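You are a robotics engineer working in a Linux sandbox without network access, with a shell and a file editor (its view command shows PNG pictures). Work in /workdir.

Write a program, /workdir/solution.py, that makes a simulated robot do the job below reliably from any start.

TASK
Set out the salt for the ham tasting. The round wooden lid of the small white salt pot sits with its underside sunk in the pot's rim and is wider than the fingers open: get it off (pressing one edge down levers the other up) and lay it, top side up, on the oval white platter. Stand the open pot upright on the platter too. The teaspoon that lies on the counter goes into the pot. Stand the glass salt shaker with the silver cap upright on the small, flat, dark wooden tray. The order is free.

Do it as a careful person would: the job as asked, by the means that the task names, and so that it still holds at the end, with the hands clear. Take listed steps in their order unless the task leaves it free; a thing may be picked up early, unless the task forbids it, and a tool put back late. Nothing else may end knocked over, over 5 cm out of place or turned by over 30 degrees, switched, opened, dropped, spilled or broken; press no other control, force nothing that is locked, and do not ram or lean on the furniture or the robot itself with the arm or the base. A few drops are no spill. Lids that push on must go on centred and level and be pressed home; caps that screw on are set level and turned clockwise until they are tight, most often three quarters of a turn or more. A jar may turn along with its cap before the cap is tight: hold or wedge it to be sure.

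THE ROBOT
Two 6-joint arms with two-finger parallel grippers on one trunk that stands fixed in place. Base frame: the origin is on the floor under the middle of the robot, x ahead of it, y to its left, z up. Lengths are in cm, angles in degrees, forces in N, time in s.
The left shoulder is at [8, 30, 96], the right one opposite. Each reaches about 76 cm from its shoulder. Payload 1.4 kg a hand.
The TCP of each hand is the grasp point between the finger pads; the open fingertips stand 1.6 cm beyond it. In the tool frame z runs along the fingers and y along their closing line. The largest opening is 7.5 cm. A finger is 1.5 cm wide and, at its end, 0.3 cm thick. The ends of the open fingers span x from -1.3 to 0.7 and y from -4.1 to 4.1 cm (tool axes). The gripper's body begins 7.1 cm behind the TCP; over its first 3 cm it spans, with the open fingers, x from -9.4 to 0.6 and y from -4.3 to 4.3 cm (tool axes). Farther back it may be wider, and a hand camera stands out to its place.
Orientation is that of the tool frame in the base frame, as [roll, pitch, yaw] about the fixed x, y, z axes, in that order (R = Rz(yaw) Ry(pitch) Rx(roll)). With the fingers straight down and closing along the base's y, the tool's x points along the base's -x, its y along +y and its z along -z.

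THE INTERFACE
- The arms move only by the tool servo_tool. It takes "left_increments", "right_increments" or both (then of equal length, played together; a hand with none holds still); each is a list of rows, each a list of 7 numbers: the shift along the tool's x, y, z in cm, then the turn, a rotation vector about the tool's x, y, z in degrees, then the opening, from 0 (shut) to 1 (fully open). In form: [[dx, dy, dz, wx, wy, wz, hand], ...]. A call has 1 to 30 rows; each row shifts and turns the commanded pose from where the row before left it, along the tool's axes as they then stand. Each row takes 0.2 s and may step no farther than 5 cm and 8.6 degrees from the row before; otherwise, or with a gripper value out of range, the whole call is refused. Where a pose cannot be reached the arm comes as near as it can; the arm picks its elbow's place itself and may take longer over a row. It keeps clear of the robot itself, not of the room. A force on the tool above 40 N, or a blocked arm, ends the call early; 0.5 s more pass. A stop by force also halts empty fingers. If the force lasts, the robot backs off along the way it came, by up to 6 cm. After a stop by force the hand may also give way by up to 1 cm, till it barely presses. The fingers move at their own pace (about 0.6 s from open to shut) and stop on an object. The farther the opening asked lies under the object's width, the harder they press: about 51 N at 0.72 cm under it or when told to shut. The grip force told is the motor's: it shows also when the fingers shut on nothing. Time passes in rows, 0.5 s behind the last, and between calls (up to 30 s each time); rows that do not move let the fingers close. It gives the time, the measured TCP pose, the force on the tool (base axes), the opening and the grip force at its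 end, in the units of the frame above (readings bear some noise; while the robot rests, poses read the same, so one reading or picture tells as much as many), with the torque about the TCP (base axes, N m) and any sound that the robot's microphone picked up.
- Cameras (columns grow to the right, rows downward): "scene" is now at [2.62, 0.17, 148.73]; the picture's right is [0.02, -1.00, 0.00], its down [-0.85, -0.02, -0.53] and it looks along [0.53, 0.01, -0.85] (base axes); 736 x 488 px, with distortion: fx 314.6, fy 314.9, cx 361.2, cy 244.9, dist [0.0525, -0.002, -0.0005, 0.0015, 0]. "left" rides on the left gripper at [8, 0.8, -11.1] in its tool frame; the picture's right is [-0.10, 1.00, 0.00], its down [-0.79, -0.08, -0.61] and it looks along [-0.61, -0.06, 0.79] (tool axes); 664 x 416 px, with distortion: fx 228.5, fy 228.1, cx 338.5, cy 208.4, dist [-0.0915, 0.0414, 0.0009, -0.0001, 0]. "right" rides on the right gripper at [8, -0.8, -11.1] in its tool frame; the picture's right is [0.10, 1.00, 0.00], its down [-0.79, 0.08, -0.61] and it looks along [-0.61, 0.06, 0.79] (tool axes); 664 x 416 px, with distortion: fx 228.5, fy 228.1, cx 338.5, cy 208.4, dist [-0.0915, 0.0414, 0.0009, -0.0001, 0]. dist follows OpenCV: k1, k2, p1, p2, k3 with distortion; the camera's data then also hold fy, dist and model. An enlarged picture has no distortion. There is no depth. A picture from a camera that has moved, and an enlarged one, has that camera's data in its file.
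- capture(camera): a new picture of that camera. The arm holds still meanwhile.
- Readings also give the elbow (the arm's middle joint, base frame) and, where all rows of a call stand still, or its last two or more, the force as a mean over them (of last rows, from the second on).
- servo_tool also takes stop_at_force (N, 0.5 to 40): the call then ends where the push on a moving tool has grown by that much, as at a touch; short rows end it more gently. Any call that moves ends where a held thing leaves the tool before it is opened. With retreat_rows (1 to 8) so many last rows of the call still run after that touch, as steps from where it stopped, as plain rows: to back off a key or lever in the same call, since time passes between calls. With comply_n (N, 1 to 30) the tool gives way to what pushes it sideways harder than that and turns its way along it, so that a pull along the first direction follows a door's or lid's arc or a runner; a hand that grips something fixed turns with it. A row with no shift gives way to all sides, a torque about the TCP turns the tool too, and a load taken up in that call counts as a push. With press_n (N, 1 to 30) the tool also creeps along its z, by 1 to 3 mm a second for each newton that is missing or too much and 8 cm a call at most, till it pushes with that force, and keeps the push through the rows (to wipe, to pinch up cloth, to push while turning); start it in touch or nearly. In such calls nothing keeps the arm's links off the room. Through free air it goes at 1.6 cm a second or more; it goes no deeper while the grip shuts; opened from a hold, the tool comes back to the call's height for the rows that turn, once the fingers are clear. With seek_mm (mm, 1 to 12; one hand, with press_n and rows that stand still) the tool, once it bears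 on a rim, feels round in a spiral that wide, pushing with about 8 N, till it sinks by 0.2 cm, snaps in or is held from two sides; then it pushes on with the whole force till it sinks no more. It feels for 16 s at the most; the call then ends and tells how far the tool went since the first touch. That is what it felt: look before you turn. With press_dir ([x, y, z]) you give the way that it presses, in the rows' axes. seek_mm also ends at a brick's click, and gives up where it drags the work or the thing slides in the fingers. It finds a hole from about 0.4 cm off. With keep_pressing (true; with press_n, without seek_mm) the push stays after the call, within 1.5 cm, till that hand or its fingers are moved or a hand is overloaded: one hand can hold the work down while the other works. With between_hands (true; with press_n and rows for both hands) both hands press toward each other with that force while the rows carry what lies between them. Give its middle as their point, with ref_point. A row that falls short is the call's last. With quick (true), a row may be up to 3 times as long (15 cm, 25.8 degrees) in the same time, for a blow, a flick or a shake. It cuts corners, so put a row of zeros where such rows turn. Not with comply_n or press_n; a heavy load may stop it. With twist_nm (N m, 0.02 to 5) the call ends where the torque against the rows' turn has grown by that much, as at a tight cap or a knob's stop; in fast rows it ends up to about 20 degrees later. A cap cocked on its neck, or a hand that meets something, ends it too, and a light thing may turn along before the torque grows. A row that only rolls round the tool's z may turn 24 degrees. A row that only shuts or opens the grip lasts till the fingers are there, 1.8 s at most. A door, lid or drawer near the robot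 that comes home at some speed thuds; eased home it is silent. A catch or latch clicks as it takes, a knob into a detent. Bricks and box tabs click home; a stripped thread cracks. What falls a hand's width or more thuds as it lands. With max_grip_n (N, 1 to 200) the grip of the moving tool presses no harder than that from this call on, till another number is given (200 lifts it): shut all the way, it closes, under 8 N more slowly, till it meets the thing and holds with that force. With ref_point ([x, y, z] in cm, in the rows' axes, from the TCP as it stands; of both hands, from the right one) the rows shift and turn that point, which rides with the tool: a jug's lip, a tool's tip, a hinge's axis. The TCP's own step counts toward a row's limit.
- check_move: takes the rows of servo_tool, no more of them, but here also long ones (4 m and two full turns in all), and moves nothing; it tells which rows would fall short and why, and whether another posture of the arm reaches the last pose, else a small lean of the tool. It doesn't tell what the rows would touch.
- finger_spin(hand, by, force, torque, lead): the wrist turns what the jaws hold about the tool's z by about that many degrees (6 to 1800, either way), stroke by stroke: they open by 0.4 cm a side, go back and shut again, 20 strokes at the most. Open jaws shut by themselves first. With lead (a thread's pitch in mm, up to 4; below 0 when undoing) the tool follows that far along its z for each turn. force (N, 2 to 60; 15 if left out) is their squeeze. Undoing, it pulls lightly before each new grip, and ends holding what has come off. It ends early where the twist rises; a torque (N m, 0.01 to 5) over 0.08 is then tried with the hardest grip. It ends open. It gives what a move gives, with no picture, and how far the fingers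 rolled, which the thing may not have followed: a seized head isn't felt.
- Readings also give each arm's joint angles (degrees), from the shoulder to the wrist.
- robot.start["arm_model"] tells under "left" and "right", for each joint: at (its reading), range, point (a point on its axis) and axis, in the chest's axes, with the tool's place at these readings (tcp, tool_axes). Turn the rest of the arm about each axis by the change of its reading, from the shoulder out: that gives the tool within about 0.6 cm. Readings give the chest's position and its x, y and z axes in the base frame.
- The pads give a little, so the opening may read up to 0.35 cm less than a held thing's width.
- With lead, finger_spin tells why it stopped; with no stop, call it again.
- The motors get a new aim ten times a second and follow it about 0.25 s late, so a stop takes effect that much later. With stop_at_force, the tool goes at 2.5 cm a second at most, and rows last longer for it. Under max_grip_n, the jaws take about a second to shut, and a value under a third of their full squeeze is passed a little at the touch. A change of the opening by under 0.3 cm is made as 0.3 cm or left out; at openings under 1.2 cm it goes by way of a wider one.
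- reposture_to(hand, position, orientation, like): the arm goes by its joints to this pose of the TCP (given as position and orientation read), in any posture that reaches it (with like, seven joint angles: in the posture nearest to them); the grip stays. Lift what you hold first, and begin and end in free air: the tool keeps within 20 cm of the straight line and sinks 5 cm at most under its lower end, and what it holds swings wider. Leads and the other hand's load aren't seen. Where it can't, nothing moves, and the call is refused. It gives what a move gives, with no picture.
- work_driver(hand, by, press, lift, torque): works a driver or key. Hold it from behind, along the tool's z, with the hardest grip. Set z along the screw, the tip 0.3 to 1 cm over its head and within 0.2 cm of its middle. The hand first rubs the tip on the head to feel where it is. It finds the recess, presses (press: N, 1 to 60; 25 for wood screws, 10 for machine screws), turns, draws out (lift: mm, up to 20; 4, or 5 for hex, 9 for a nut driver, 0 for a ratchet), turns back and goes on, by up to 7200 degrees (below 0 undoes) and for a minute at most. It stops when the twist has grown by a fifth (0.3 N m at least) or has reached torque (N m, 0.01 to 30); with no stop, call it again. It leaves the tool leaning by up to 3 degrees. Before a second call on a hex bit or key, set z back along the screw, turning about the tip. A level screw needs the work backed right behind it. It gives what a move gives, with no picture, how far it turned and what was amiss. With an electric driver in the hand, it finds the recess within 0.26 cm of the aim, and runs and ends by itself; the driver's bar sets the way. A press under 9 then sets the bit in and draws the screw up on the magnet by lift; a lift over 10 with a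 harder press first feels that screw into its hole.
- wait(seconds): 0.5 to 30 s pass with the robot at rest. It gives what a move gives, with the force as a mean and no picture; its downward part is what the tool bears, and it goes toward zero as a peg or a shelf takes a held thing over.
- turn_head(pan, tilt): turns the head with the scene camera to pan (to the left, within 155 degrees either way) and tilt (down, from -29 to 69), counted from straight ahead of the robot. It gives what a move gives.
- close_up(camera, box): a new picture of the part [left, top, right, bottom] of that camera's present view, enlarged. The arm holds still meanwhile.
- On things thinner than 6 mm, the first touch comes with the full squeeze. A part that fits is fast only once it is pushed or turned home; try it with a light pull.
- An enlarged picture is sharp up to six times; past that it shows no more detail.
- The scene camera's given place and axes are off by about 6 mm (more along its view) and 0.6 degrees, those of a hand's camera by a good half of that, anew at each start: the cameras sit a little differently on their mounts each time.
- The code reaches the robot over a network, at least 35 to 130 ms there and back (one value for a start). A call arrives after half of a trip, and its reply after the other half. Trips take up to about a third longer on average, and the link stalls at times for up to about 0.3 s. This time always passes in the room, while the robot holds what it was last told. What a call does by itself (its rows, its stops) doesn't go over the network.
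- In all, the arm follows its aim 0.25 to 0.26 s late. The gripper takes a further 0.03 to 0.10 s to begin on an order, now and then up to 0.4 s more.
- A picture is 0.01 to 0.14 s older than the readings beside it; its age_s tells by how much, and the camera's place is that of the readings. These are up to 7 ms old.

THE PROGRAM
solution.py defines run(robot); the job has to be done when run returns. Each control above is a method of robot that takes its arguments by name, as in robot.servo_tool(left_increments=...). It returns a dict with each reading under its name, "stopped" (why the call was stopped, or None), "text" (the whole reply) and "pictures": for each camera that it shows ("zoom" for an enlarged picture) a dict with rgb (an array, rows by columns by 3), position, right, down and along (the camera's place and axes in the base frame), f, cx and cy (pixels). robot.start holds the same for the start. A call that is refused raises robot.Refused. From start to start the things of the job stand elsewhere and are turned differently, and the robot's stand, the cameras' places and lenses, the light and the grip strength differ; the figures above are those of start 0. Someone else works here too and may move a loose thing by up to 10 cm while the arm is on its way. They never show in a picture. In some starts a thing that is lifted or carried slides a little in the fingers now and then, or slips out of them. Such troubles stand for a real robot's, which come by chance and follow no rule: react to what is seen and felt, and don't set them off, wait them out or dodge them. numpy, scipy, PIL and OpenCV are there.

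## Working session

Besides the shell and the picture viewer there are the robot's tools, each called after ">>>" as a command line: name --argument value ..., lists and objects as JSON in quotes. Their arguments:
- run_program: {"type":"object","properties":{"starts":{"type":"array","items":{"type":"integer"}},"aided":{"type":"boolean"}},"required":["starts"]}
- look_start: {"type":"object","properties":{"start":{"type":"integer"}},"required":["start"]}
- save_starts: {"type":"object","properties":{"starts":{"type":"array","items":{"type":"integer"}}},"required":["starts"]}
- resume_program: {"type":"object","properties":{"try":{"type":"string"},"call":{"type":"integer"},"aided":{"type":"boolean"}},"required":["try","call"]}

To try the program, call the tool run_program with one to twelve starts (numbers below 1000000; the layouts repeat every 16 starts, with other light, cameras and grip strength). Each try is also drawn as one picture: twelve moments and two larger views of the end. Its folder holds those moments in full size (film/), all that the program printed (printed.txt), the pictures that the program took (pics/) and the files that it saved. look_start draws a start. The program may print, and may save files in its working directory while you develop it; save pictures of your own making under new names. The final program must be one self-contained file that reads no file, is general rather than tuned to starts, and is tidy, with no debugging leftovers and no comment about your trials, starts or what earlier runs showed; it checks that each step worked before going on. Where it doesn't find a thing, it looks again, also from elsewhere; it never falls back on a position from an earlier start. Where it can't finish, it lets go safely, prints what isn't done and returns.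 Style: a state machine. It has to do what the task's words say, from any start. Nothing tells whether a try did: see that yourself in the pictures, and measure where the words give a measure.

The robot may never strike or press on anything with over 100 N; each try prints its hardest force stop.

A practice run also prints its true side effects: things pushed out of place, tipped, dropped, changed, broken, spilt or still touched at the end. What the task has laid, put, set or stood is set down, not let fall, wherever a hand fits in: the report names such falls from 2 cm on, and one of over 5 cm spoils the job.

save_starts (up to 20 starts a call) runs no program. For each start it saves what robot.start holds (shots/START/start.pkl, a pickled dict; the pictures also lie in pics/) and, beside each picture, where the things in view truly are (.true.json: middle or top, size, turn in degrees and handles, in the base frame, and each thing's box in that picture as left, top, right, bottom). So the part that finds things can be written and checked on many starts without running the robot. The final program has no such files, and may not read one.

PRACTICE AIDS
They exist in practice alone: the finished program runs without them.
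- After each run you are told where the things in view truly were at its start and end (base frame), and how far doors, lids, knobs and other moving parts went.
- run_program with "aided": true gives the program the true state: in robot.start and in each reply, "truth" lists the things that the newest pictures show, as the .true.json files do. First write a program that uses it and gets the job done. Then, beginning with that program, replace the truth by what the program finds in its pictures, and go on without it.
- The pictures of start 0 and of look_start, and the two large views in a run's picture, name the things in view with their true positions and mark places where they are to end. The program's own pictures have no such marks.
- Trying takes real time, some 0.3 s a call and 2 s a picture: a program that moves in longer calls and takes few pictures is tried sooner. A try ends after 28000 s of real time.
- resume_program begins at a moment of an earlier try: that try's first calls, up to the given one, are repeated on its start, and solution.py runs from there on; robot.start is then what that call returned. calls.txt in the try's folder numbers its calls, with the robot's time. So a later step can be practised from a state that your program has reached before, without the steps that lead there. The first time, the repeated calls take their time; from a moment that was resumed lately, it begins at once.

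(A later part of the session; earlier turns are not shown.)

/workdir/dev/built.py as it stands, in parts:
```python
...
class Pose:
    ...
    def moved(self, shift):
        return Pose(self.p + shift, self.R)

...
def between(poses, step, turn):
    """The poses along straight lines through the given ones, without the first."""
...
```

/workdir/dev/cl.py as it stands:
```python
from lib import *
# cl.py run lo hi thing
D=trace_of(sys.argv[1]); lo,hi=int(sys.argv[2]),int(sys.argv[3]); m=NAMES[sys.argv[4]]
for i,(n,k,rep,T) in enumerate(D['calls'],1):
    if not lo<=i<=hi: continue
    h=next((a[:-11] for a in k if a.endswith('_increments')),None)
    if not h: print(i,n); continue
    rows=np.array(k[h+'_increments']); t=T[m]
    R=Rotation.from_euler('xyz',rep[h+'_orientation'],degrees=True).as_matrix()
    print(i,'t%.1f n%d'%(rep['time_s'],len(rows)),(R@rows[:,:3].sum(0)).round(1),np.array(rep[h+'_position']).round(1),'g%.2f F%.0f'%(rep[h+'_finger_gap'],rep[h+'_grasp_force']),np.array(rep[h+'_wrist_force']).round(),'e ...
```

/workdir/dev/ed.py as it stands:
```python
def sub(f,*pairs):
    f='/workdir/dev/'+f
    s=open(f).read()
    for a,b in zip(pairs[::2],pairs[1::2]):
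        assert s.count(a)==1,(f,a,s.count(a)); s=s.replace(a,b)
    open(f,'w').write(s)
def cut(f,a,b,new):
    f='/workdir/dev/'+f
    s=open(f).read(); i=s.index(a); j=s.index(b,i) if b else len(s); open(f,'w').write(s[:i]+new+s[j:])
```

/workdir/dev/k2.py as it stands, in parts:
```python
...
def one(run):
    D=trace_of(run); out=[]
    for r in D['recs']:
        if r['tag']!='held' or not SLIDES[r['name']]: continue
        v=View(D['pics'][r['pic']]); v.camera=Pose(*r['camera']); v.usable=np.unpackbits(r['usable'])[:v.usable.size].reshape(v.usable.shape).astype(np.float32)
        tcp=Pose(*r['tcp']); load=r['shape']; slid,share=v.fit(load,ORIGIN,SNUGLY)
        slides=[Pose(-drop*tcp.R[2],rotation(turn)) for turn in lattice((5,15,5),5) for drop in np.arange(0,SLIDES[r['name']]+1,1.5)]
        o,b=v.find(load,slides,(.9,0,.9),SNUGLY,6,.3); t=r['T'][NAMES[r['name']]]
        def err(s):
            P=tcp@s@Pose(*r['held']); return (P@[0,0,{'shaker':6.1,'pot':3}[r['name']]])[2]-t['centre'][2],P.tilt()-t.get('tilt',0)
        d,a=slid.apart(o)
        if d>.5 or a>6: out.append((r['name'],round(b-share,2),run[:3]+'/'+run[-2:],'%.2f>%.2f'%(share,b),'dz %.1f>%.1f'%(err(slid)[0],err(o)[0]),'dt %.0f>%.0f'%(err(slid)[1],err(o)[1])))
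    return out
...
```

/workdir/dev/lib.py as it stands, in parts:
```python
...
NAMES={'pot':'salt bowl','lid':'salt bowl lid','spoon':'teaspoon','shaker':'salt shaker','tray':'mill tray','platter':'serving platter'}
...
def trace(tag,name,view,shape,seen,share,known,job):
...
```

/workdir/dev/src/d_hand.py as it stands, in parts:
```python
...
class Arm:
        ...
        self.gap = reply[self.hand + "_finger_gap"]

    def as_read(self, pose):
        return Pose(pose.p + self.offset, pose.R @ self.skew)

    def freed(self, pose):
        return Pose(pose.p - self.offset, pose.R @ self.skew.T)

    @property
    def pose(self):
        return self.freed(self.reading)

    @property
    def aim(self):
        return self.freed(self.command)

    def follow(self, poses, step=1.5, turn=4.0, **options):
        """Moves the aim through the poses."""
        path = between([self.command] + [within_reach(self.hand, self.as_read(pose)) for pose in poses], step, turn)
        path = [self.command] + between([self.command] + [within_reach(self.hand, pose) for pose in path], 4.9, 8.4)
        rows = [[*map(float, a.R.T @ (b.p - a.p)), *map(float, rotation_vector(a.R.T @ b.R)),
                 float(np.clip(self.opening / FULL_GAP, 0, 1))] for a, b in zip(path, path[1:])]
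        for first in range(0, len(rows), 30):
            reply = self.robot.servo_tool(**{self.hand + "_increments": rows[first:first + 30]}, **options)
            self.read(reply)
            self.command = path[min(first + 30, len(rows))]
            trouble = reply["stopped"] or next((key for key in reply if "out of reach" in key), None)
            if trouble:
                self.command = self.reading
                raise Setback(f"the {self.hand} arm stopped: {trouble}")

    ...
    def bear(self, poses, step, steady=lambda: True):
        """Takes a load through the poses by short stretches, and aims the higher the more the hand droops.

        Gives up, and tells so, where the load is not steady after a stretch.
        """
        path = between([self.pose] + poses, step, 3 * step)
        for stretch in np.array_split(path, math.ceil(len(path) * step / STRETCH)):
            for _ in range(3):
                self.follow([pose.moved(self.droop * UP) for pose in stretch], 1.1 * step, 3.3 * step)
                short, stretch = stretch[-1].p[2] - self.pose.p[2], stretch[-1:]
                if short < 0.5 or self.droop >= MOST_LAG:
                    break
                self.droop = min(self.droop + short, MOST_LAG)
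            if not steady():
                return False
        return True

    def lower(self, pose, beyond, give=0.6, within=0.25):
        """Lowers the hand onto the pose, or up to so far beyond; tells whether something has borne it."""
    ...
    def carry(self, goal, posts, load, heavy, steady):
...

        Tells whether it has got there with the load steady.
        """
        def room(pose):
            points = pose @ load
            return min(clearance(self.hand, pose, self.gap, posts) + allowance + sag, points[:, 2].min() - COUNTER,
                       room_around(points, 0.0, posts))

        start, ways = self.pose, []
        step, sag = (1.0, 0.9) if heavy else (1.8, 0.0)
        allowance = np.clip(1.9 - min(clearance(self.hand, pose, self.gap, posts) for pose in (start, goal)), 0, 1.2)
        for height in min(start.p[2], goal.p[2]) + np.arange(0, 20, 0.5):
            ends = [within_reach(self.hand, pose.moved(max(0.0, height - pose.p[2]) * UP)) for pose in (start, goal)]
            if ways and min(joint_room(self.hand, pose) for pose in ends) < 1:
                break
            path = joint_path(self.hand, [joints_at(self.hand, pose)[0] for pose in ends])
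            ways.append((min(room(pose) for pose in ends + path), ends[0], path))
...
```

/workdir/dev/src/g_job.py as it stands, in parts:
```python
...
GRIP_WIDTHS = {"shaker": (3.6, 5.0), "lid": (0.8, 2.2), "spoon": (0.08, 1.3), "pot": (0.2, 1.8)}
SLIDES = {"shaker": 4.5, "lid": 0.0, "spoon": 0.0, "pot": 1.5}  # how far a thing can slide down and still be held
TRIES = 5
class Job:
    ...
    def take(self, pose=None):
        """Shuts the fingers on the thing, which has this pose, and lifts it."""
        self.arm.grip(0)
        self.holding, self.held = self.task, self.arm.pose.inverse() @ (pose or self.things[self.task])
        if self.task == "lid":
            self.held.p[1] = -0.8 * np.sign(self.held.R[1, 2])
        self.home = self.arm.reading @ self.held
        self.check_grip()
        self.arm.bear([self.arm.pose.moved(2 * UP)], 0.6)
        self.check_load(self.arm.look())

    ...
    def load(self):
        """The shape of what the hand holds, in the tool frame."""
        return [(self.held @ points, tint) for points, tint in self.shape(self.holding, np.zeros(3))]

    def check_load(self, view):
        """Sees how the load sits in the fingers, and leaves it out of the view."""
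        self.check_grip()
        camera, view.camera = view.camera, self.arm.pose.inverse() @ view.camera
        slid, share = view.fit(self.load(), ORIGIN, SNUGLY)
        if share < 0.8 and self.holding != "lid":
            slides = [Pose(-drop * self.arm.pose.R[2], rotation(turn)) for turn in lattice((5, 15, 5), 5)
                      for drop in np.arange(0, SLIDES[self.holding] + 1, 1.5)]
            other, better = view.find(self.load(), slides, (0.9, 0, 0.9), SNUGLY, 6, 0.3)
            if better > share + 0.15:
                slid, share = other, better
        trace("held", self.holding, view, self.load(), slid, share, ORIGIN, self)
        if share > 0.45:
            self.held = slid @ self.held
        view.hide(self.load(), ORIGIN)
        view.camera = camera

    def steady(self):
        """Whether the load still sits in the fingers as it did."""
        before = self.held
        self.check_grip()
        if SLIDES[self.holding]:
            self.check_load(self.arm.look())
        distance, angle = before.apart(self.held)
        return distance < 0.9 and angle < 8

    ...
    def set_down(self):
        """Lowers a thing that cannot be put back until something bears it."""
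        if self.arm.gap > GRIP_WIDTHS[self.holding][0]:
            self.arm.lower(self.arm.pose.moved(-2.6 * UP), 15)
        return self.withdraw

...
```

```bash
cd /workdir/dev; sed -e "s/not SLIDES\[r\['name'\]\]/r['name']!='spoon'/" -e "s/{'shaker':6.1,'pot':3}\[r\['name'\]\]/.7/" k2.py > k3.py; python k3.py 021 022 025 028 029
```

```text
spoon 0.03 022/45 0.97>1.00 dz -0.0>-0.3 dt -0>11
spoon 0.03 028/57 0.83>0.87 dz -0.1>-0.7 dt -4>4
spoon 0.03 028/60 0.61>0.64 dz -0.6>-1.0 dt 3>1
spoon 0.03 028/61 0.97>1.00 dz 0.0>-0.9 dt -0>10
spoon 0.03 028/62 0.63>0.67 dz 0.9>0.7 dt 6>5
spoon 0.03 029/55 0.74>0.78 dz 0.0>0.2 dt -7>-0
spoon 0.04 021/41 0.74>0.77 dz 0.2>-0.1 dt 4>-3
spoon 0.04 028/57 0.61>0.65 dz 0.2>-0.2 dt 2>5
spoon 0.04 028/58 0.90>0.93 dz -0.2>0.5 dt -1>9
spoon 0.04 029/57 0.91>0.95 dz -0.1>0.4 dt -1>9
spoon 0.05 021/43 0.51>0.56 dz 1.0>0.4 dt 2>-1
spoon 0.06 028/56 0.73>0.79 dz 0.7>0.2 dt 8>3
spoon 0.09 022/45 0.52>0.61 dz -0.1>-0.9 dt -4>-11
spoon 0.09 028/54 0.67>0.76 dz -0.3>-0.5 dt 2>-3
spoon 0.09 029/45 0.52>0.62 dz -0.0>-0.9 dt -4>-0
spoon 0.1 025/09 0.53>0.62 dz 0.0>0.8 dt -1>11
spoon 0.1 028/61 0.63>0.72 dz -0.3>-0.6 dt -6>7
spoon 0.11 028/63 0.59>0.69 dz -0.5>-0.4 dt 1>5
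spoon 0.13 021/47 0.75>0.88 dz -0.8>-1.4 dt -4>-14
spoon 0.13 028/60 0.75>0.88 dz -0.5>-0.3 dt 3>4
spoon 0.22 021/45 0.57>0.79 dz -0.0>-1.0 dt -12>-4
spoon 0.24 028/52 0.29>0.53 dz 1.1>-0.1 dt -55>-39
spoon 0.25 025/48 0.68>0.93 dz -0.1>-0.8 dt 1>-9
spoon 0.26 028/55 0.61>0.87 dz -0.9>-1.8 dt -2>-7
spoon 0.26 028/59 0.53>0.78 dz 0.8>0.3 dt 1>-15
spoon 0.3 021/44 0.56>0.87 dz 0.1>-0.6 dt -1>-12
```

```bash
cd /workdir/dev; python - <<'E'
from ed import *
sub('src/g_job.py','SLIDES = {"shaker": 4.5, "lid": 0.0, "spoon": 0.0, "pot": 1.5}  # how far a thing can slide down and still be held','SLIDES = {"shaker": 4.5, "pot": 1.5}  # how far these can slide down and still be held',
'if share < 0.8 and self.holding != "lid":','if share < 0.85 and self.holding in SLIDES:',
'better > share + 0.15','better > share + 0.08','if share > 0.45:','if share > 0.58:',
'        if SLIDES[self.holding]:\n','        if self.holding in SLIDES:\n',
'distance < 0.9 and angle < 8','distance < 1.0 and angle < 10')
E
grep -v '^$' ../runs/028_start52/printed.txt | grep -E 'spoon' | cut -c1-190; grep -v '^$' ../runs/028_start62/printed.txt | grep -E 'held pot|TILT' | cut -c1-190;  python cl.py 028_start62 139 152 pot | cut -c1-130
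```

```text
  sight spoon t153 c84 q0.89 d [-1.62 -1.15  0.68] rot [-2.  2. -0.] gap 3.06 poon [39.9 -2.2 90.7] t0
  sight spoon t157 c88 q0.94 d [-0.24 -0.16  0.19] rot [-0.  0.  0.] gap 3.06 poon [39.9 -2.2 90.7] t0
  held spoon t172 c101 q0.92 d [-0.25  0.05  0.02] rot [-0.  0. -0.] gap 0.56 -> [41.4 -2.3 92.9] t1 poon [40.  -2.4 93. ] t0
  held spoon t180 c107 q0.53 d [0.71 0.07 0.98] rot [  5. -15.  -0.] gap 0.47 -> [ 47.6  12.1 101. ] t53 poon [ 45.8  10.2 101.1] t92
  held pot t238 c137 q0.93 d [-0.08  0.15  0.32] rot [ 0. -7.  6.] gap 0.93 -> [50.6 -1.  93.6] t5 bowl [50.  -0.7 93.5] t7
  held pot t256 c147 q0.60 d [-0.18  0.05 -0.21] rot [-1.  1.  1.] gap 0.90 -> [ 61.1 -28.5  98.1] t7 bowl [ 60.2 -27.4  98.1] t11
  TILT c148 bowl [ 59.1 -27.5 100.4] t14 gaps 7.50 0.90
139 t242.5 n1 [0.  0.  0.5] [ 46.5   4.  103.3] g0.93 F57 [-5. -5. -6.] el69 [ 49.2  -1.2 100.6] t7 y-92.0  
140 t245.2 n10 [ 3.4 -5.4 -0.3] [ 49.8  -1.  102.5] g0.90 F57 [ 3.  3. -2.] el68 [52.4 -5.9 99.8] t9 y-90.0  
141 t247.6 n9 [ 3.1 -6.3 -0.2] [ 52.7  -7.5 102. ] g0.90 F57 [ 6.  4. -1.] el69 [ 55.4 -12.1  99.2] t11 y-87.0  
142 t250.1 n9 [ 2.2 -6.5 -0. ] [ 54.7 -14.  101.8] g0.90 F57 [-3.  0. -6.] el69 [ 57.5 -18.3  99.1] t12 y-85.0  
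143 t252.5 n9 [ 1.3 -6.7  0.2] [ 55.8 -20.6 102.2] g0.90 F57 [ 3.  1. -3.] el69 [ 58.8 -24.6  99.4] t12 y-82.0  
144 t254.2 n5 [ 0.2 -3.  -0.6] [ 56.  -23.7 101.8] g0.90 F57 [ 6. -0. -0.] el70 [ 59.2 -27.4  99. ] t11 y-81.0  
145 t255.0 n1 [ 0.9  0.  -0.8] [ 56.5 -23.6 101.8] g0.90 F57 [-9.  1. -7.] el70 [ 59.6 -27.4  99.1] t11 y-81.0  
146 t255.9 n1 [ 0.5  0.  -0.7] [ 57.  -23.6 100.8] g0.90 F57 [-8.  1. -6.] el70 [ 60.2 -27.4  98.1] t11 y-81.0  
147 capture
148 t258.6 n5 [-1.2 -0.1  2. ] [ 56.1 -23.7 103.2] g0.90 F57 [-11.   0.  -9.] el58 [ 59.1 -27.5 100.4] t14 y-82.0  
149 t261.2 n9 [ 5.3  2.4 -0. ] [ 61.5 -21.3 103. ] g0.90 F57 [ 7. -1.  1.] el40 [ 64.6 -25.5 100.5] t9 y-81.0  
150 t263.5 n8 [ 1.9  1.4 -3.8] [ 63.5 -20.   98.1] g0.90 F57 [ 3.  0. -3.] el48 [ 66.6 -24.2  95.8] t8 y-82.0  
151 t264.4 n1 [ 1.1  0.2 -0.1] [ 64.7 -19.7  99.5] g0.90 F57 [-15.  -1.  -8.] el42 [ 67.9 -24.   97.3] t5 y-82.0  
152 t265.2 n1 [-0.2 -0.  -1.4] [ 64.6 -19.8  96.4] g0.93 F57 [10.  0. -1.] el47 [ 67.8 -24.   94. ] t7 y-81.0  
```

```bash
cd /workdir/dev; python - <<'E'
from ed import *
sub('src/d_hand.py','''    def follow(self, poses''','''    @property
    def here(self):
        """Where the hand is, turned as it is aimed."""
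        return Pose(self.pose.p, self.aim.R)

    def follow(self, poses''','between([self.pose] + poses','between([self.here] + poses','start, ways = self.pose, []','start, ways = self.here, []')
sub('src/g_job.py','self.arm.bear([self.arm.pose.moved(2 * UP)], 0.6)','self.arm.bear([self.arm.here.moved(2 * UP)], 0.6)',
'self.arm.lower(self.arm.pose.moved(-2.6 * UP), 15)','self.arm.lower(self.arm.here.moved(-2.6 * UP), 15)')
E
cat > verdict.py <<'E'
from lib import *
import os
# verdict.py prefix: judges dev runs by their last truth
for d in sorted(glob.glob(f'../runs/{sys.argv[1]}*')):
    D=pickle.load(open(d+'/trace.pkl','rb')); T={n:np.array(D['calls'][-1][3][m]['centre']) for n,m in NAMES.items()}
    tilt=lambda m:max((c[3][m] or {}).get('tilt',0) for c in D['calls'])
    print(os.path.basename(d),'lid z%.1f pot z%.1f spoon z%.1f shaker z%.1f off%.1f'%(T['lid'][2],T['pot'][2],T['spoon'][2],T['shaker'][2],np.linalg.norm((T['shaker']-T['tray'])[:2])),'gap %.1f'%np.linalg.norm((T['lid']-T['pot'])[:2]),'max tilt pot %d shaker %d'%(tilt('salt bowl'),tilt('salt shaker')))
E
python verdict.py 028; python verdict.py 029
```

```text
028_start52 lid z91.7 pot z93.6 spoon z95.9 shaker z97.0 off0.4 gap 12.6 max tilt pot 8 shaker 4
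028_start53 lid z91.8 pot z93.6 spoon z95.4 shaker z97.0 off0.3 gap 12.7 max tilt pot 9 shaker 4
028_start54 lid z91.7 pot z93.6 spoon z95.5 shaker z97.0 off0.3 gap 12.3 max tilt pot 7 shaker 4
028_start55 lid z91.7 pot z93.6 spoon z95.5 shaker z97.0 off0.5 gap 12.3 max tilt pot 10 shaker 7
028_start56 lid z91.8 pot z93.6 spoon z95.5 shaker z97.0 off0.2 gap 13.1 max tilt pot 8 shaker 4
028_start57 lid z91.7 pot z93.6 spoon z95.4 shaker z97.0 off0.5 gap 12.3 max tilt pot 6 shaker 4
028_start58 lid z91.7 pot z93.6 spoon z95.6 shaker z97.0 off0.4 gap 13.0 max tilt pot 10 shaker 4
028_start59 lid z91.6 pot z93.6 spoon z95.6 shaker z97.0 off0.7 gap 12.8 max tilt pot 11 shaker 3
028_start60 lid z91.7 pot z93.6 spoon z95.4 shaker z97.0 off0.1 gap 13.0 max tilt pot 8 shaker 5
028_start61 lid z91.7 pot z93.6 spoon z95.7 shaker z97.0 off0.8 gap 12.6 max tilt pot 6 shaker 4
028_start62 lid z91.8 pot z93.6 spoon z95.5 shaker z97.0 off0.4 gap 13.7 max tilt pot 14 shaker 5
028_start63 lid z91.7 pot z93.6 spoon z95.6 shaker z97.0 off0.5 gap 12.8 max tilt pot 9 shaker 3
029_start45 lid z91.8 pot z93.6 spoon z95.4 shaker z97.0 off1.1 gap 12.9 max tilt pot 11 shaker 4
029_start55 lid z91.7 pot z93.6 spoon z95.5 shaker z97.0 off0.5 gap 12.5 max tilt pot 10 shaker 6
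029_start57 lid z91.7 pot z93.6 spoon z95.5 shaker z97.0 off0.2 gap 12.6 max tilt pot 8 shaker 8
```

>>> run_program --starts '[64,65,66,67,68,69,70,71,72,73]' --aided true

```text
start 64: the program ran to its end; ended at 302 s after 177 calls; force stops 0; side effects: none; picture: runs/030_start64/film.png
truly, at the start (base frame, cm): salt bowl lid middle [50.0, 27.6, 96.4], turned -90.0 degrees; serving platter middle [69.5, 10.6, 91.4], turned -90.0 degrees; teaspoon middle [44.4, 5.5, 90.7], turned -119.0 degrees; salt bowl middle [50.0, 27.6, 93.0], turned -90.0 degrees; salt shaker middle [44.8, -12.3, 96.1], turned -1.0 degrees; mill tray middle [50.5, -24.0, 90.4], turned 7.0 degrees; salt shaker cap middle [44.8, -12.3, 102.6], turned -1.0 degrees
truly, at the end (base frame, cm): salt bowl lid middle [69.1, 3.6, 91.7], turned -107.0 degrees; serving platter middle [69.4, 10.7, 91.4], turned -88.0 degrees; teaspoon middle [69.4, 14.1, 95.5], turned 130.0 degrees; salt bowl middle [67.6, 16.3, 93.6], turned -141.0 degrees; salt shaker middle [50.9, -24.0, 97.0], turned -15.0 degrees; mill tray middle [50.5, -24.0, 90.4], turned 7.0 degrees; hob four zone key middle [45.8, 63.8, 90.6], slid to -0.0 (shut 0.0, open 0.2); hob three zone key middle [45.8, 67.8, 90.6], slid to -0.0 (shut 0.0, open 0.2); hob two zone key middle [45.8, 71.8, 90.6], slid to -0.0 (shut 0.0, open 0.2); salt shaker cap middle [50.9, -24.0, 103.5], turned -15.0 degrees; hob one zone key middle [45.8, 75.8, 90.6], slid to -0.0 (shut 0.0, open 0.2)
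truly, parts that move: hob four zone key slides from 0 (shut) to 2 (open) mm: -0 at the start, -0 to -0 on the way, -0 at the end; hob three zone key slides from 0 (shut) to 2 (open) mm: -0 at the start, -0 to -0 on the way, -0 at the end; hob two zone key slides from 0 (shut) to 2 (open) mm: -0 at the start, -0 to -0 on the way, -0 at the end; hob one zone key slides from 0 (shut) to 2 (open) mm: -0 at the start, -0 to -0 on the way, -0 at the end; linen top drawer slides from 0 (shut) to 410 (open) mm: 0 at the start, 0 to 0 on the way, 0 at the end

start 65: the program ran to its end; ended at 307 s after 180 calls; force stops 0; side effects: none; picture: runs/030_start65/film.png
truly, at the start (base frame, cm): salt bowl lid middle [50.0, 34.8, 96.4], turned -90.0 degrees; serving platter middle [69.5, 17.8, 91.4], turned -90.0 degrees; teaspoon middle [46.4, 15.5, 90.7], turned 93.0 degrees; salt bowl middle [50.0, 34.8, 93.0], turned -90.0 degrees; salt shaker middle [47.8, 3.4, 96.1], turned 53.0 degrees; mill tray middle [49.4, -15.9, 90.4], turned -46.0 degrees; hob four zone key middle [45.8, 73.8, 90.6], slid to -0.0 (shut 0.0, open 0.2); hob three zone key middle [45.8, 77.8, 90.6], slid to -0.0 (shut 0.0, open 0.2); hob two zone key middle [45.8, 81.8, 90.6], slid to -0.0 (shut 0.0, open 0.2); hob one zone key middle [45.8, 85.8, 90.6], slid to -0.0 (shut 0.0, open 0.2); hob plus key middle [45.8, 91.8, 90.6], slid to -0.0 (shut 0.0, open 0.2); salt shaker cap middle [47.8, 3.4, 102.6], turned 53.0 degrees
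truly, at the end (base frame, cm): salt bowl lid middle [69.5, 10.3, 91.7], turned -111.0 degrees; serving platter middle [69.5, 17.9, 91.4], turned -89.0 degrees; teaspoon middle [71.5, 21.0, 95.6], turned 125.0 degrees; salt bowl middle [69.5, 23.4, 93.6], turned -142.0 degrees; salt shaker middle [49.8, -16.0, 97.0], turned 32.0 degrees; mill tray middle [49.4, -15.9, 90.4], turned -46.0 degrees; hob four zone key middle [45.8, 73.8, 90.6], slid to -0.0 (shut 0.0, open 0.2); hob three zone key middle [45.8, 77.8, 90.6], slid to -0.0 (shut 0.0, open 0.2)
truly, parts that move: hob four zone key slides from 0 (shut) to 2 (open) mm: -0 at the start, -0 to -0 on the way, -0 at the end; hob three zone key slides from 0 (shut) to 2 (open) mm: -0 at the start, -0 to -0 on the way, -0 at the end; hob two zone key slides from 0 (shut) to 2 (open) mm: -0 at the start, -0 to -0 on the way, -0 at the end; hob one zone key slides from 0 (shut) to 2 (open) mm: -0 at the start, -0 to -0 on the way, -0 at the end; hob plus key slides from 0 (shut) to 2 (open) mm: -0 at the start, -0 to -0 on the way, -0 at the end; linen top drawer slides from 0 (shut) to 410 (open) mm: 0 at the start, 0 to 0 on the way, 0 at the end

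start 66: the program ran to its end; ended at 305 s after 177 calls; force stops 0; side effects: none; picture: runs/030_start66/film.png
truly, at the start (base frame, cm): salt bowl lid middle [41.9, 17.0, 96.4], turned -90.0 degrees; serving platter middle [61.4, 0.0, 91.4], turned -90.0 degrees; teaspoon middle [39.1, -1.6, 90.7], turned -59.0 degrees; salt bowl middle [41.9, 17.0, 93.0], turned -90.0 degrees; salt shaker middle [45.1, -14.2, 96.1], turned -83.0 degrees; mill tray middle [51.8, -29.4, 90.4], turned -128.0 degrees; hob four zone key middle [40.8, 58.8, 90.6], slid to -0.0 (shut 0.0, open 0.2); hob three zone key middle [40.8, 62.8, 90.6], slid to -0.0 (shut 0.0, open 0.2); salt shaker cap middle [45.1, -14.2, 102.6], turned -83.0 degrees
truly, at the end (base frame, cm): salt bowl lid middle [61.0, -7.5, 91.7], turned -100.0 degrees; serving platter middle [61.3, 0.2, 91.4], turned -88.0 degrees; teaspoon middle [63.0, 7.0, 95.5], turned -145.0 degrees; salt bowl middle [60.7, 5.5, 93.6], turned -117.0 degrees; salt shaker middle [52.3, -29.6, 97.0], turned -103.0 degrees; mill tray middle [51.8, -29.4, 90.4], turned -128.0 degrees; hob four zone key middle [40.8, 58.8, 90.6], slid to -0.0 (shut 0.0, open 0.2); salt shaker cap middle [52.3, -29.6, 103.5], turned -103.0 degrees
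truly, parts that move: hob four zone key slides from 0 (shut) to 2 (open) mm: -0 at the start, -0 to -0 on the way, -0 at the end; hob three zone key slides from 0 (shut) to 2 (open) mm: -0 at the start, -0 to -0 on the way, -0 at the end; hob two zone key slides from 0 (shut) to 2 (open) mm: -0 at the start, -0 to -0 on the way, -0 at the end; hob one zone key slides from 0 (shut) to 2 (open) mm: -0 at the start, -0 to -0 on the way, -0 at the end; hob plus key slides from 0 (shut) to 2 (open) mm: -0 at the start, -0 to -0 on the way, -0 at the end; hob minus key slides from 0 (shut) to 2 (open) mm: -0 at the start, -0 to -0 on the way, -0 at the end; linen top drawer slides from 0 (shut) to 410 (open) mm: 0 at the start, 0 to 0 on the way, 0 at the end

start 67: the program ran to its end; ended at 310 s after 180 calls; force stops 0; side effects: none; picture: runs/030_start67/film.png
truly, at the start (base frame, cm): salt bowl lid middle [50.0, 4.2, 96.4], turned -90.0 degrees; serving platter middle [69.5, -12.8, 91.4], turned -90.0 degrees; teaspoon middle [44.6, -7.1, 90.7], turned 13.0 degrees; salt bowl middle [50.0, 4.2, 93.0], turned -90.0 degrees; salt shaker middle [52.5, -22.2, 96.1], turned 124.0 degrees; mill tray middle [47.9, -34.8, 90.4], turned -81.0 degrees; salt shaker cap middle [52.5, -22.2, 102.6], turned 124.0 degrees; hob four zone key middle [45.8, 53.8, 90.6], slid to -0.0 (shut 0.0, open 0.2); hob three zone key middle [45.8, 57.8, 90.6], slid to -0.0 (shut 0.0, open 0.2)
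truly, at the end (base frame, cm): salt bowl lid middle [70.7, -5.0, 91.8], turned -102.0 degrees; serving platter middle [69.5, -12.8, 91.4], turned -90.0 degrees; teaspoon middle [66.5, -20.2, 95.5], turned 55.0 degrees; salt bowl middle [68.4, -17.8, 93.6], turned -92.0 degrees; salt shaker middle [48.4, -34.7, 97.0], turned 103.0 degrees; mill tray middle [47.9, -34.8, 90.4], turned -81.0 degrees; hob four zone key middle [45.8, 53.8, 90.6], slid to -0.0 (shut 0.0, open 0.2); hob three zone key middle [45.8, 57.8, 90.6], slid to -0.0 (shut 0.0, open 0.2); salt shaker cap middle [48.4, -34.7, 103.5], turned 103.0 degrees; hob two zone key middle [45.8, 61.8, 90.6], slid to -0.0 (shut 0.0, open 0.2); hob one zone key middle [45.8, 65.8, 90.6], slid to -0.0 (shut 0.0, open 0.2); hob plus key middle [45.8, 71.8, 90.6], slid to -0.0 (shut 0.0, open 0.2); hob minus key middle [45.8, 75.8, 90.6], slid to -0.0 (shut 0.0, open 0.2)
truly, parts that move: hob four zone key slides from 0 (shut) to 2 (open) mm: -0 at the start, -0 to -0 on the way, -0 at the end; hob three zone key slides from 0 (shut) to 2 (open) mm: -0 at the start, -0 to -0 on the way, -0 at the end; hob two zone key slides from 0 (shut) to 2 (open) mm: -0 at the start, -0 to -0 on the way, -0 at the end; hob one zone key slides from 0 (shut) to 2 (open) mm: -0 at the start, -0 to -0 on the way, -0 at the end; hob plus key slides from 0 (shut) to 2 (open) mm: -0 at the start, -0 to -0 on the way, -0 at the end; hob minus key slides from 0 (shut) to 2 (open) mm: -0 at the start, -0 to -0 on the way, -0 at the end; linen top drawer slides from 0 (shut) to 410 (open) mm: 0 at the start, 0 to 0 on the way, 0 at the end

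start 68: the program ran to its end; ended at 469 s after 275 calls; force stops 0; side effects: none; picture: runs/030_start68/film.png
truly, at the start (base frame, cm): salt bowl lid middle [45.0, 13.1, 96.4], turned -90.0 degrees; serving platter middle [64.5, -3.9, 91.4], turned -90.0 degrees; teaspoon middle [39.9, -2.2, 90.7], turned 35.0 degrees; salt bowl middle [45.0, 13.1, 93.0], turned -90.0 degrees; salt shaker middle [39.4, -12.8, 96.1], turned -5.0 degrees; mill tray middle [50.1, -33.4, 90.4], turned 34.0 degrees; hob four zone key middle [40.8, 48.8, 90.6], slid to -0.0 (shut 0.0, open 0.2); hob three zone key middle [40.8, 52.8, 90.6], slid to -0.0 (shut 0.0, open 0.2); hob two zone key middle [40.8, 56.8, 90.6], slid to -0.0 (shut 0.0, open 0.2); hob one zone key middle [40.8, 60.8, 90.6], slid to -0.0 (shut 0.0, open 0.2); salt shaker cap middle [39.4, -12.8, 102.6], turned -5.0 degrees; hob top drawer middle [54.3, 62.0, 71.1], slid to 0.0 (shut 0.0, open 41.0)
truly, at the end (base frame, cm): salt bowl lid middle [64.8, 2.8, 91.6], turned -73.0 degrees; serving platter middle [64.5, -3.9, 91.4], turned -90.0 degrees; teaspoon middle [64.6, -11.6, 95.6], turned 104.0 degrees; salt bowl middle [63.3, -8.7, 93.6], turned -98.0 degrees; salt shaker middle [50.5, -33.6, 97.0], turned -45.0 degrees; mill tray middle [50.1, -33.4, 90.4], turned 34.0 degrees; hob four zone key middle [40.8, 48.8, 90.6], slid to -0.0 (shut 0.0, open 0.2); hob three zone key middle [40.8, 52.8, 90.6], slid to -0.0 (shut 0.0, open 0.2); hob two zone key middle [40.8, 56.8, 90.6], slid to -0.0 (shut 0.0, open 0.2); salt shaker cap middle [50.5, -33.6, 103.5], turned -45.0 degrees
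truly, parts that move: hob four zone key slides from 0 (shut) to 2 (open) mm: -0 at the start, -0 to -0 on the way, -0 at the end; hob three zone key slides from 0 (shut) to 2 (open) mm: -0 at the start, -0 to -0 on the way, -0 at the end; hob two zone key slides from 0 (shut) to 2 (open) mm: -0 at the start, -0 to -0 on the way, -0 at the end; hob one zone key slides from 0 (shut) to 2 (open) mm: -0 at the start, -0 to -0 on the way, -0 at the end; hob top drawer slides from 0 (shut) to 410 (open) mm: 0 at the start, 0 to 0 on the way, 0 at the end; hob plus key slides from 0 (shut) to 2 (open) mm: -0 at the start, -0 to -0 on the way, -0 at the end; hob minus key slides from 0 (shut) to 2 (open) mm: -0 at the start, -0 to -0 on the way, -0 at the end; hob power key slides from 0 (shut) to 2 (open) mm: -0 at the start, -0 to -0 on the way, -0 at the end

start 69: the program ran to its end; ended at 310 s after 185 calls; force stops 0; side effects: none; picture: runs/030_start69/film.png
truly, at the start (base frame, cm): salt bowl lid middle [46.9, 32.0, 96.4], turned -90.0 degrees; serving platter middle [66.4, 15.0, 91.4], turned -90.0 degrees; teaspoon middle [45.7, 18.5, 90.7], turned -135.0 degrees; salt bowl middle [46.9, 32.0, 93.0], turned -90.0 degrees; salt shaker middle [45.0, 3.3, 96.1], turned 64.0 degrees; mill tray middle [57.1, -14.3, 90.4], turned -18.0 degrees; hob four zone key middle [45.8, 73.8, 90.6], slid to -0.0 (shut 0.0, open 0.2); hob three zone key middle [45.8, 77.8, 90.6], slid to -0.0 (shut 0.0, open 0.2); hob two zone key middle [45.8, 81.8, 90.6], slid to -0.0 (shut 0.0, open 0.2); hob one zone key middle [45.8, 85.8, 90.6], slid to -0.0 (shut 0.0, open 0.2); hob plus key middle [45.8, 91.8, 90.6], slid to -0.0 (shut 0.0, open 0.2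); salt shaker cap middle [45.0, 3.3, 102.6], turned 64.0 degrees; hob minus key middle [45.8, 95.8, 90.6], slid to -0.0 (shut 0.0, open 0.2); hob power key middle [45.8, 99.8, 90.6], slid to -0.0 (shut 0.0, open 0.2)
truly, at the end (base frame, cm): salt bowl lid middle [65.9, 7.6, 91.7], turned -116.0 degrees; serving platter middle [66.4, 15.1, 91.4], turned -89.0 degrees; teaspoon middle [66.5, 18.7, 95.4], turned 168.0 degrees; salt bowl middle [64.6, 19.7, 93.6], turned -103.0 degrees; salt shaker middle [57.5, -14.3, 97.0], turned 41.0 degrees; mill tray middle [57.1, -14.3, 90.4], turned -18.0 degrees; hob four zone key middle [45.8, 73.8, 90.6], slid to -0.0 (shut 0.0, open 0.2)
truly, parts that move: hob four zone key slides from 0 (shut) to 2 (open) mm: -0 at the start, -0 to -0 on the way, -0 at the end; hob three zone key slides from 0 (shut) to 2 (open) mm: -0 at the start, -0 to -0 on the way, -0 at the end; hob two zone key slides from 0 (shut) to 2 (open) mm: -0 at the start, -0 to -0 on the way, -0 at the end; hob one zone key slides from 0 (shut) to 2 (open) mm: -0 at the start, -0 to -0 on the way, -0 at the end; hob plus key slides from 0 (shut) to 2 (open) mm: -0 at the start, -0 to -0 on the way, -0 at the end; hob minus key slides from 0 (shut) to 2 (open) mm: -0 at the start, -0 to -0 on the way, -0 at the end; hob power key slides from 0 (shut) to 2 (open) mm: -0 at the start, -0 to -0 on the way, -0 at the end; linen top drawer slides from 0 (shut) to 410 (open) mm: 0 at the start, 0 to 0 on the way, 0 at the end

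start 70: the program ran to its end; ended at 332 s after 193 calls; force stops 0; side effects: salt shaker tipped; salt shaker was dropped, not set down; picture: runs/030_start70/film.png
truly, at the start (base frame, cm): salt bowl lid middle [45.6, 12.0, 96.4], turned -90.0 degrees; serving platter middle [65.1, -5.0, 91.4], turned -90.0 degrees; teaspoon middle [46.8, -6.9, 90.7], turned -77.0 degrees; salt bowl middle [45.6, 12.0, 93.0], turned -90.0 degrees; salt shaker middle [42.4, -26.2, 96.1], turned 138.0 degrees; mill tray middle [57.9, -30.8, 90.4], turned 165.0 degrees; salt shaker cap middle [42.4, -26.2, 102.6], turned 138.0 degrees; hob four zone key middle [45.8, 53.8, 90.6], slid to -0.0 (shut 0.0, open 0.2); hob three zone key middle [45.8, 57.8, 90.6], slid to -0.0 (shut 0.0, open 0.2)
truly, at the end (base frame, cm): salt bowl lid middle [64.2, 2.3, 91.7], turned -75.0 degrees; serving platter middle [65.1, -5.0, 91.4], turned -90.0 degrees; teaspoon middle [66.5, -9.0, 95.4], turned -145.0 degrees; salt bowl middle [64.3, -10.2, 93.6], turned -117.0 degrees; salt shaker middle [42.2, -38.9, 92.3], turned -92.0 degrees; mill tray middle [57.9, -30.8, 90.4], turned 165.0 degrees; salt shaker cap middle [35.7, -38.7, 92.3], turned -92.0 degrees
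truly, parts that move: hob four zone key slides from 0 (shut) to 2 (open) mm: -0 at the start, -0 to -0 on the way, -0 at the end; hob three zone key slides from 0 (shut) to 2 (open) mm: -0 at the start, -0 to -0 on the way, -0 at the end; hob two zone key slides from 0 (shut) to 2 (open) mm: -0 at the start, -0 to -0 on the way, -0 at the end; hob one zone key slides from 0 (shut) to 2 (open) mm: -0 at the start, -0 to -0 on the way, -0 at the end; hob plus key slides from 0 (shut) to 2 (open) mm: -0 at the start, -0 to -0 on the way, -0 at the end; hob minus key slides from 0 (shut) to 2 (open) mm: -0 at the start, -0 to -0 on the way, -0 at the end; linen top drawer slides from 0 (shut) to 410 (open) mm: 0 at the start, 0 to 0 on the way, 0 at the end

start 71: the program ran to its end; ended at 292 s after 180 calls; force stops 0; side effects: none; picture: runs/030_start71/film.png
truly, at the start (base frame, cm): salt bowl lid middle [43.5, 22.0, 96.4], turned -90.0 degrees; serving platter middle [63.0, 5.0, 91.4], turned -90.0 degrees; teaspoon middle [43.3, 3.9, 90.7], turned -44.0 degrees; salt bowl middle [43.5, 22.0, 93.0], turned -90.0 degrees; salt shaker middle [45.8, -7.6, 96.1], turned 57.0 degrees; mill tray middle [65.2, -22.5, 90.4], turned -1.0 degrees; salt shaker cap middle [45.8, -7.6, 102.6], turned 57.0 degrees; hob four zone key middle [45.8, 63.8, 90.6], slid to -0.0 (shut 0.0, open 0.2)
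truly, at the end (base frame, cm): salt bowl lid middle [62.9, -2.5, 91.7], turned -118.0 degrees; serving platter middle [62.9, 5.1, 91.4], turned -89.0 degrees; teaspoon middle [64.9, 11.4, 95.6], turned -151.0 degrees; salt bowl middle [62.1, 10.2, 93.6], turned -116.0 degrees; salt shaker middle [65.1, -22.1, 97.0], turned 41.0 degrees; mill tray middle [65.2, -22.5, 90.4], turned -2.0 degrees; hob four zone key middle [45.8, 63.8, 90.6], slid to -0.0 (shut 0.0, open 0.2); hob three zone key middle [45.8, 67.8, 90.6], slid to -0.0 (shut 0.0, open 0.2); hob two zone key middle [45.8, 71.8, 90.6], slid to -0.0 (shut 0.0, open 0.2); hob one zone key middle [45.8, 75.8, 90.6], slid to -0.0 (shut 0.0, open 0.2)
truly, parts that move: hob four zone key slides from 0 (shut) to 2 (open) mm: -0 at the start, -0 to -0 on the way, -0 at the end; hob three zone key slides from 0 (shut) to 2 (open) mm: -0 at the start, -0 to -0 on the way, -0 at the end; hob two zone key slides from 0 (shut) to 2 (open) mm: -0 at the start, -0 to -0 on the way, -0 at the end; hob one zone key slides from 0 (shut) to 2 (open) mm: -0 at the start, -0 to -0 on the way, -0 at the end; linen top drawer slides from 0 (shut) to 410 (open) mm: 0 at the start, 0 to 0 on the way, 0 at the end

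start 72: the program ran to its end; ended at 322 s after 187 calls; force stops 0; side effects: none; picture: runs/030_start72/film.png
truly, at the start (base frame, cm): salt bowl lid middle [45.0, 1.6, 96.4], turned -90.0 degrees; serving platter middle [64.5, -15.4, 91.4], turned -90.0 degrees; teaspoon middle [43.0, -14.8, 90.7], turned -45.0 degrees; salt bowl middle [45.0, 1.6, 93.0], turned -90.0 degrees; salt shaker middle [37.8, -27.6, 96.1], turned 64.0 degrees; mill tray middle [53.0, -38.4, 90.4], turned 0.0 degrees; salt shaker cap middle [37.8, -27.6, 102.6], turned 64.0 degrees; hob four zone key middle [40.8, 53.8, 90.6], slid to -0.0 (shut 0.0, open 0.2); hob three zone key middle [40.8, 57.8, 90.6], slid to -0.0 (shut 0.0, open 0.2); hob top drawer middle [54.3, 67.0, 71.1], slid to 0.0 (shut 0.0, open 41.0)
truly, at the end (base frame, cm): salt bowl lid middle [66.0, -8.1, 91.8], turned -111.0 degrees; serving platter middle [64.5, -15.4, 91.4], turned -90.0 degrees; teaspoon middle [64.0, -18.2, 95.5], turned -98.0 degrees; salt bowl middle [63.2, -20.9, 93.6], turned -125.0 degrees; salt shaker middle [53.6, -38.5, 97.0], turned 49.0 degrees; mill tray middle [53.0, -38.4, 90.4], turned 0.0 degrees; hob four zone key middle [40.8, 53.8, 90.6], slid to -0.0 (shut 0.0, open 0.2); hob three zone key middle [40.8, 57.8, 90.6], slid to -0.0 (shut 0.0, open 0.2); hob two zone key middle [40.8, 61.8, 90.6], slid to -0.0 (shut 0.0, open 0.2); hob one zone key middle [40.8, 65.8, 90.6], slid to -0.0 (shut 0.0, open 0.2); salt shaker cap middle [53.6, -38.5, 103.5], turned 49.0 degrees; hob plus key middle [40.8, 71.8, 90.6], slid to -0.0 (shut 0.0, open 0.2); hob minus key middle [40.8, 75.8, 90.6], slid to -0.0 (shut 0.0, open 0.2)
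truly, parts that move: hob four zone key slides from 0 (shut) to 2 (open) mm: -0 at the start, -0 to -0 on the way, -0 at the end; hob three zone key slides from 0 (shut) to 2 (open) mm: -0 at the start, -0 to -0 on the way, -0 at the end; hob top drawer slides from 0 (shut) to 410 (open) mm: 0 at the start, 0 to 0 on the way, 0 at the end; hob two zone key slides from 0 (shut) to 2 (open) mm: -0 at the start, -0 to -0 on the way, -0 at the end; hob one zone key slides from 0 (shut) to 2 (open) mm: -0 at the start, -0 to -0 on the way, -0 at the end; hob plus key slides from 0 (shut) to 2 (open) mm: -0 at the start, -0 to -0 on the way, -0 at the end; hob minus key slides from 0 (shut) to 2 (open) mm: -0 at the start, -0 to -0 on the way, -0 at the end; linen top drawer slides from 0 (shut) to 410 (open) mm: 0 at the start, 0 to 0 on the way, 0 at the end

start 73: the program ran to its end; ended at 338 s after 185 calls; force stops 0; side effects: none; picture: runs/030_start73/film.png
truly, at the start (base frame, cm): salt bowl lid middle [40.0, 16.1, 96.4], turned -90.0 degrees; serving platter middle [59.5, -0.9, 91.4], turned -90.0 degrees; teaspoon middle [37.1, -11.3, 90.7], turned -157.0 degrees; salt bowl middle [40.0, 16.1, 93.0], turned -90.0 degrees; salt shaker middle [41.2, -20.1, 96.1], turned -15.0 degrees; mill tray middle [58.9, -33.0, 90.4], turned 52.0 degrees; hob four zone key middle [35.8, 53.8, 90.6], slid to -0.0 (shut 0.0, open 0.2); hob three zone key middle [35.8, 57.8, 90.6], slid to -0.0 (shut 0.0, open 0.2); salt shaker cap middle [41.2, -20.1, 102.6], turned -15.0 degrees; hob two zone key middle [35.8, 61.8, 90.6], slid to -0.0 (shut 0.0, open 0.2); hob one zone key middle [35.8, 65.8, 90.6], slid to -0.0 (shut 0.0, open 0.2);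 spoon rest middle [71.3, 28.5, 91.0], turned -90.0 degrees
truly, at the end (base frame, cm): salt bowl lid middle [59.4, -8.4, 91.7], turned -119.0 degrees; serving platter middle [59.5, -0.8, 91.4], turned -89.0 degrees; teaspoon middle [61.5, 6.1, 95.5], turned -156.0 degrees; salt bowl middle [58.3, 4.3, 93.6], turned -123.0 degrees; salt shaker middle [59.7, -33.2, 97.0], turned -34.0 degrees; mill tray middle [59.0, -33.0, 90.4], turned 52.0 degrees; hob four zone key middle [35.8, 53.8, 90.6], slid to -0.0 (shut 0.0, open 0.2); hob three zone key middle [35.8, 57.8, 90.6], slid to -0.0 (shut 0.0, open 0.2); salt shaker cap middle [59.7, -33.2, 103.5], turned -34.0 degrees
truly, parts that move: hob four zone key slides from 0 (shut) to 2 (open) mm: -0 at the start, -0 to -0 on the way, -0 at the end; hob three zone key slides from 0 (shut) to 2 (open) mm: -0 at the start, -0 to -0 on the way, -0 at the end; hob two zone key slides from 0 (shut) to 2 (open) mm: -0 at the start, -0 to -0 on the way, -0 at the end; hob one zone key slides from 0 (shut) to 2 (open) mm: -0 at the start, -0 to -0 on the way, -0 at the end; hob plus key slides from 0 (shut) to 2 (open) mm: -0 at the start, -0 to -0 on the way, -0 at the end; hob minus key slides from 0 (shut) to 2 (open) mm: -0 at the start, -0 to -0 on the way, -0 at the end; hob power key slides from 0 (shut) to 2 (open) mm: -0 at the start, -0 to -0 on the way, -0 at the end; linen top drawer slides from 0 (shut) to 410 (open) mm: 0 at the start, 0 to 0 on the way, 0 at the end
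```

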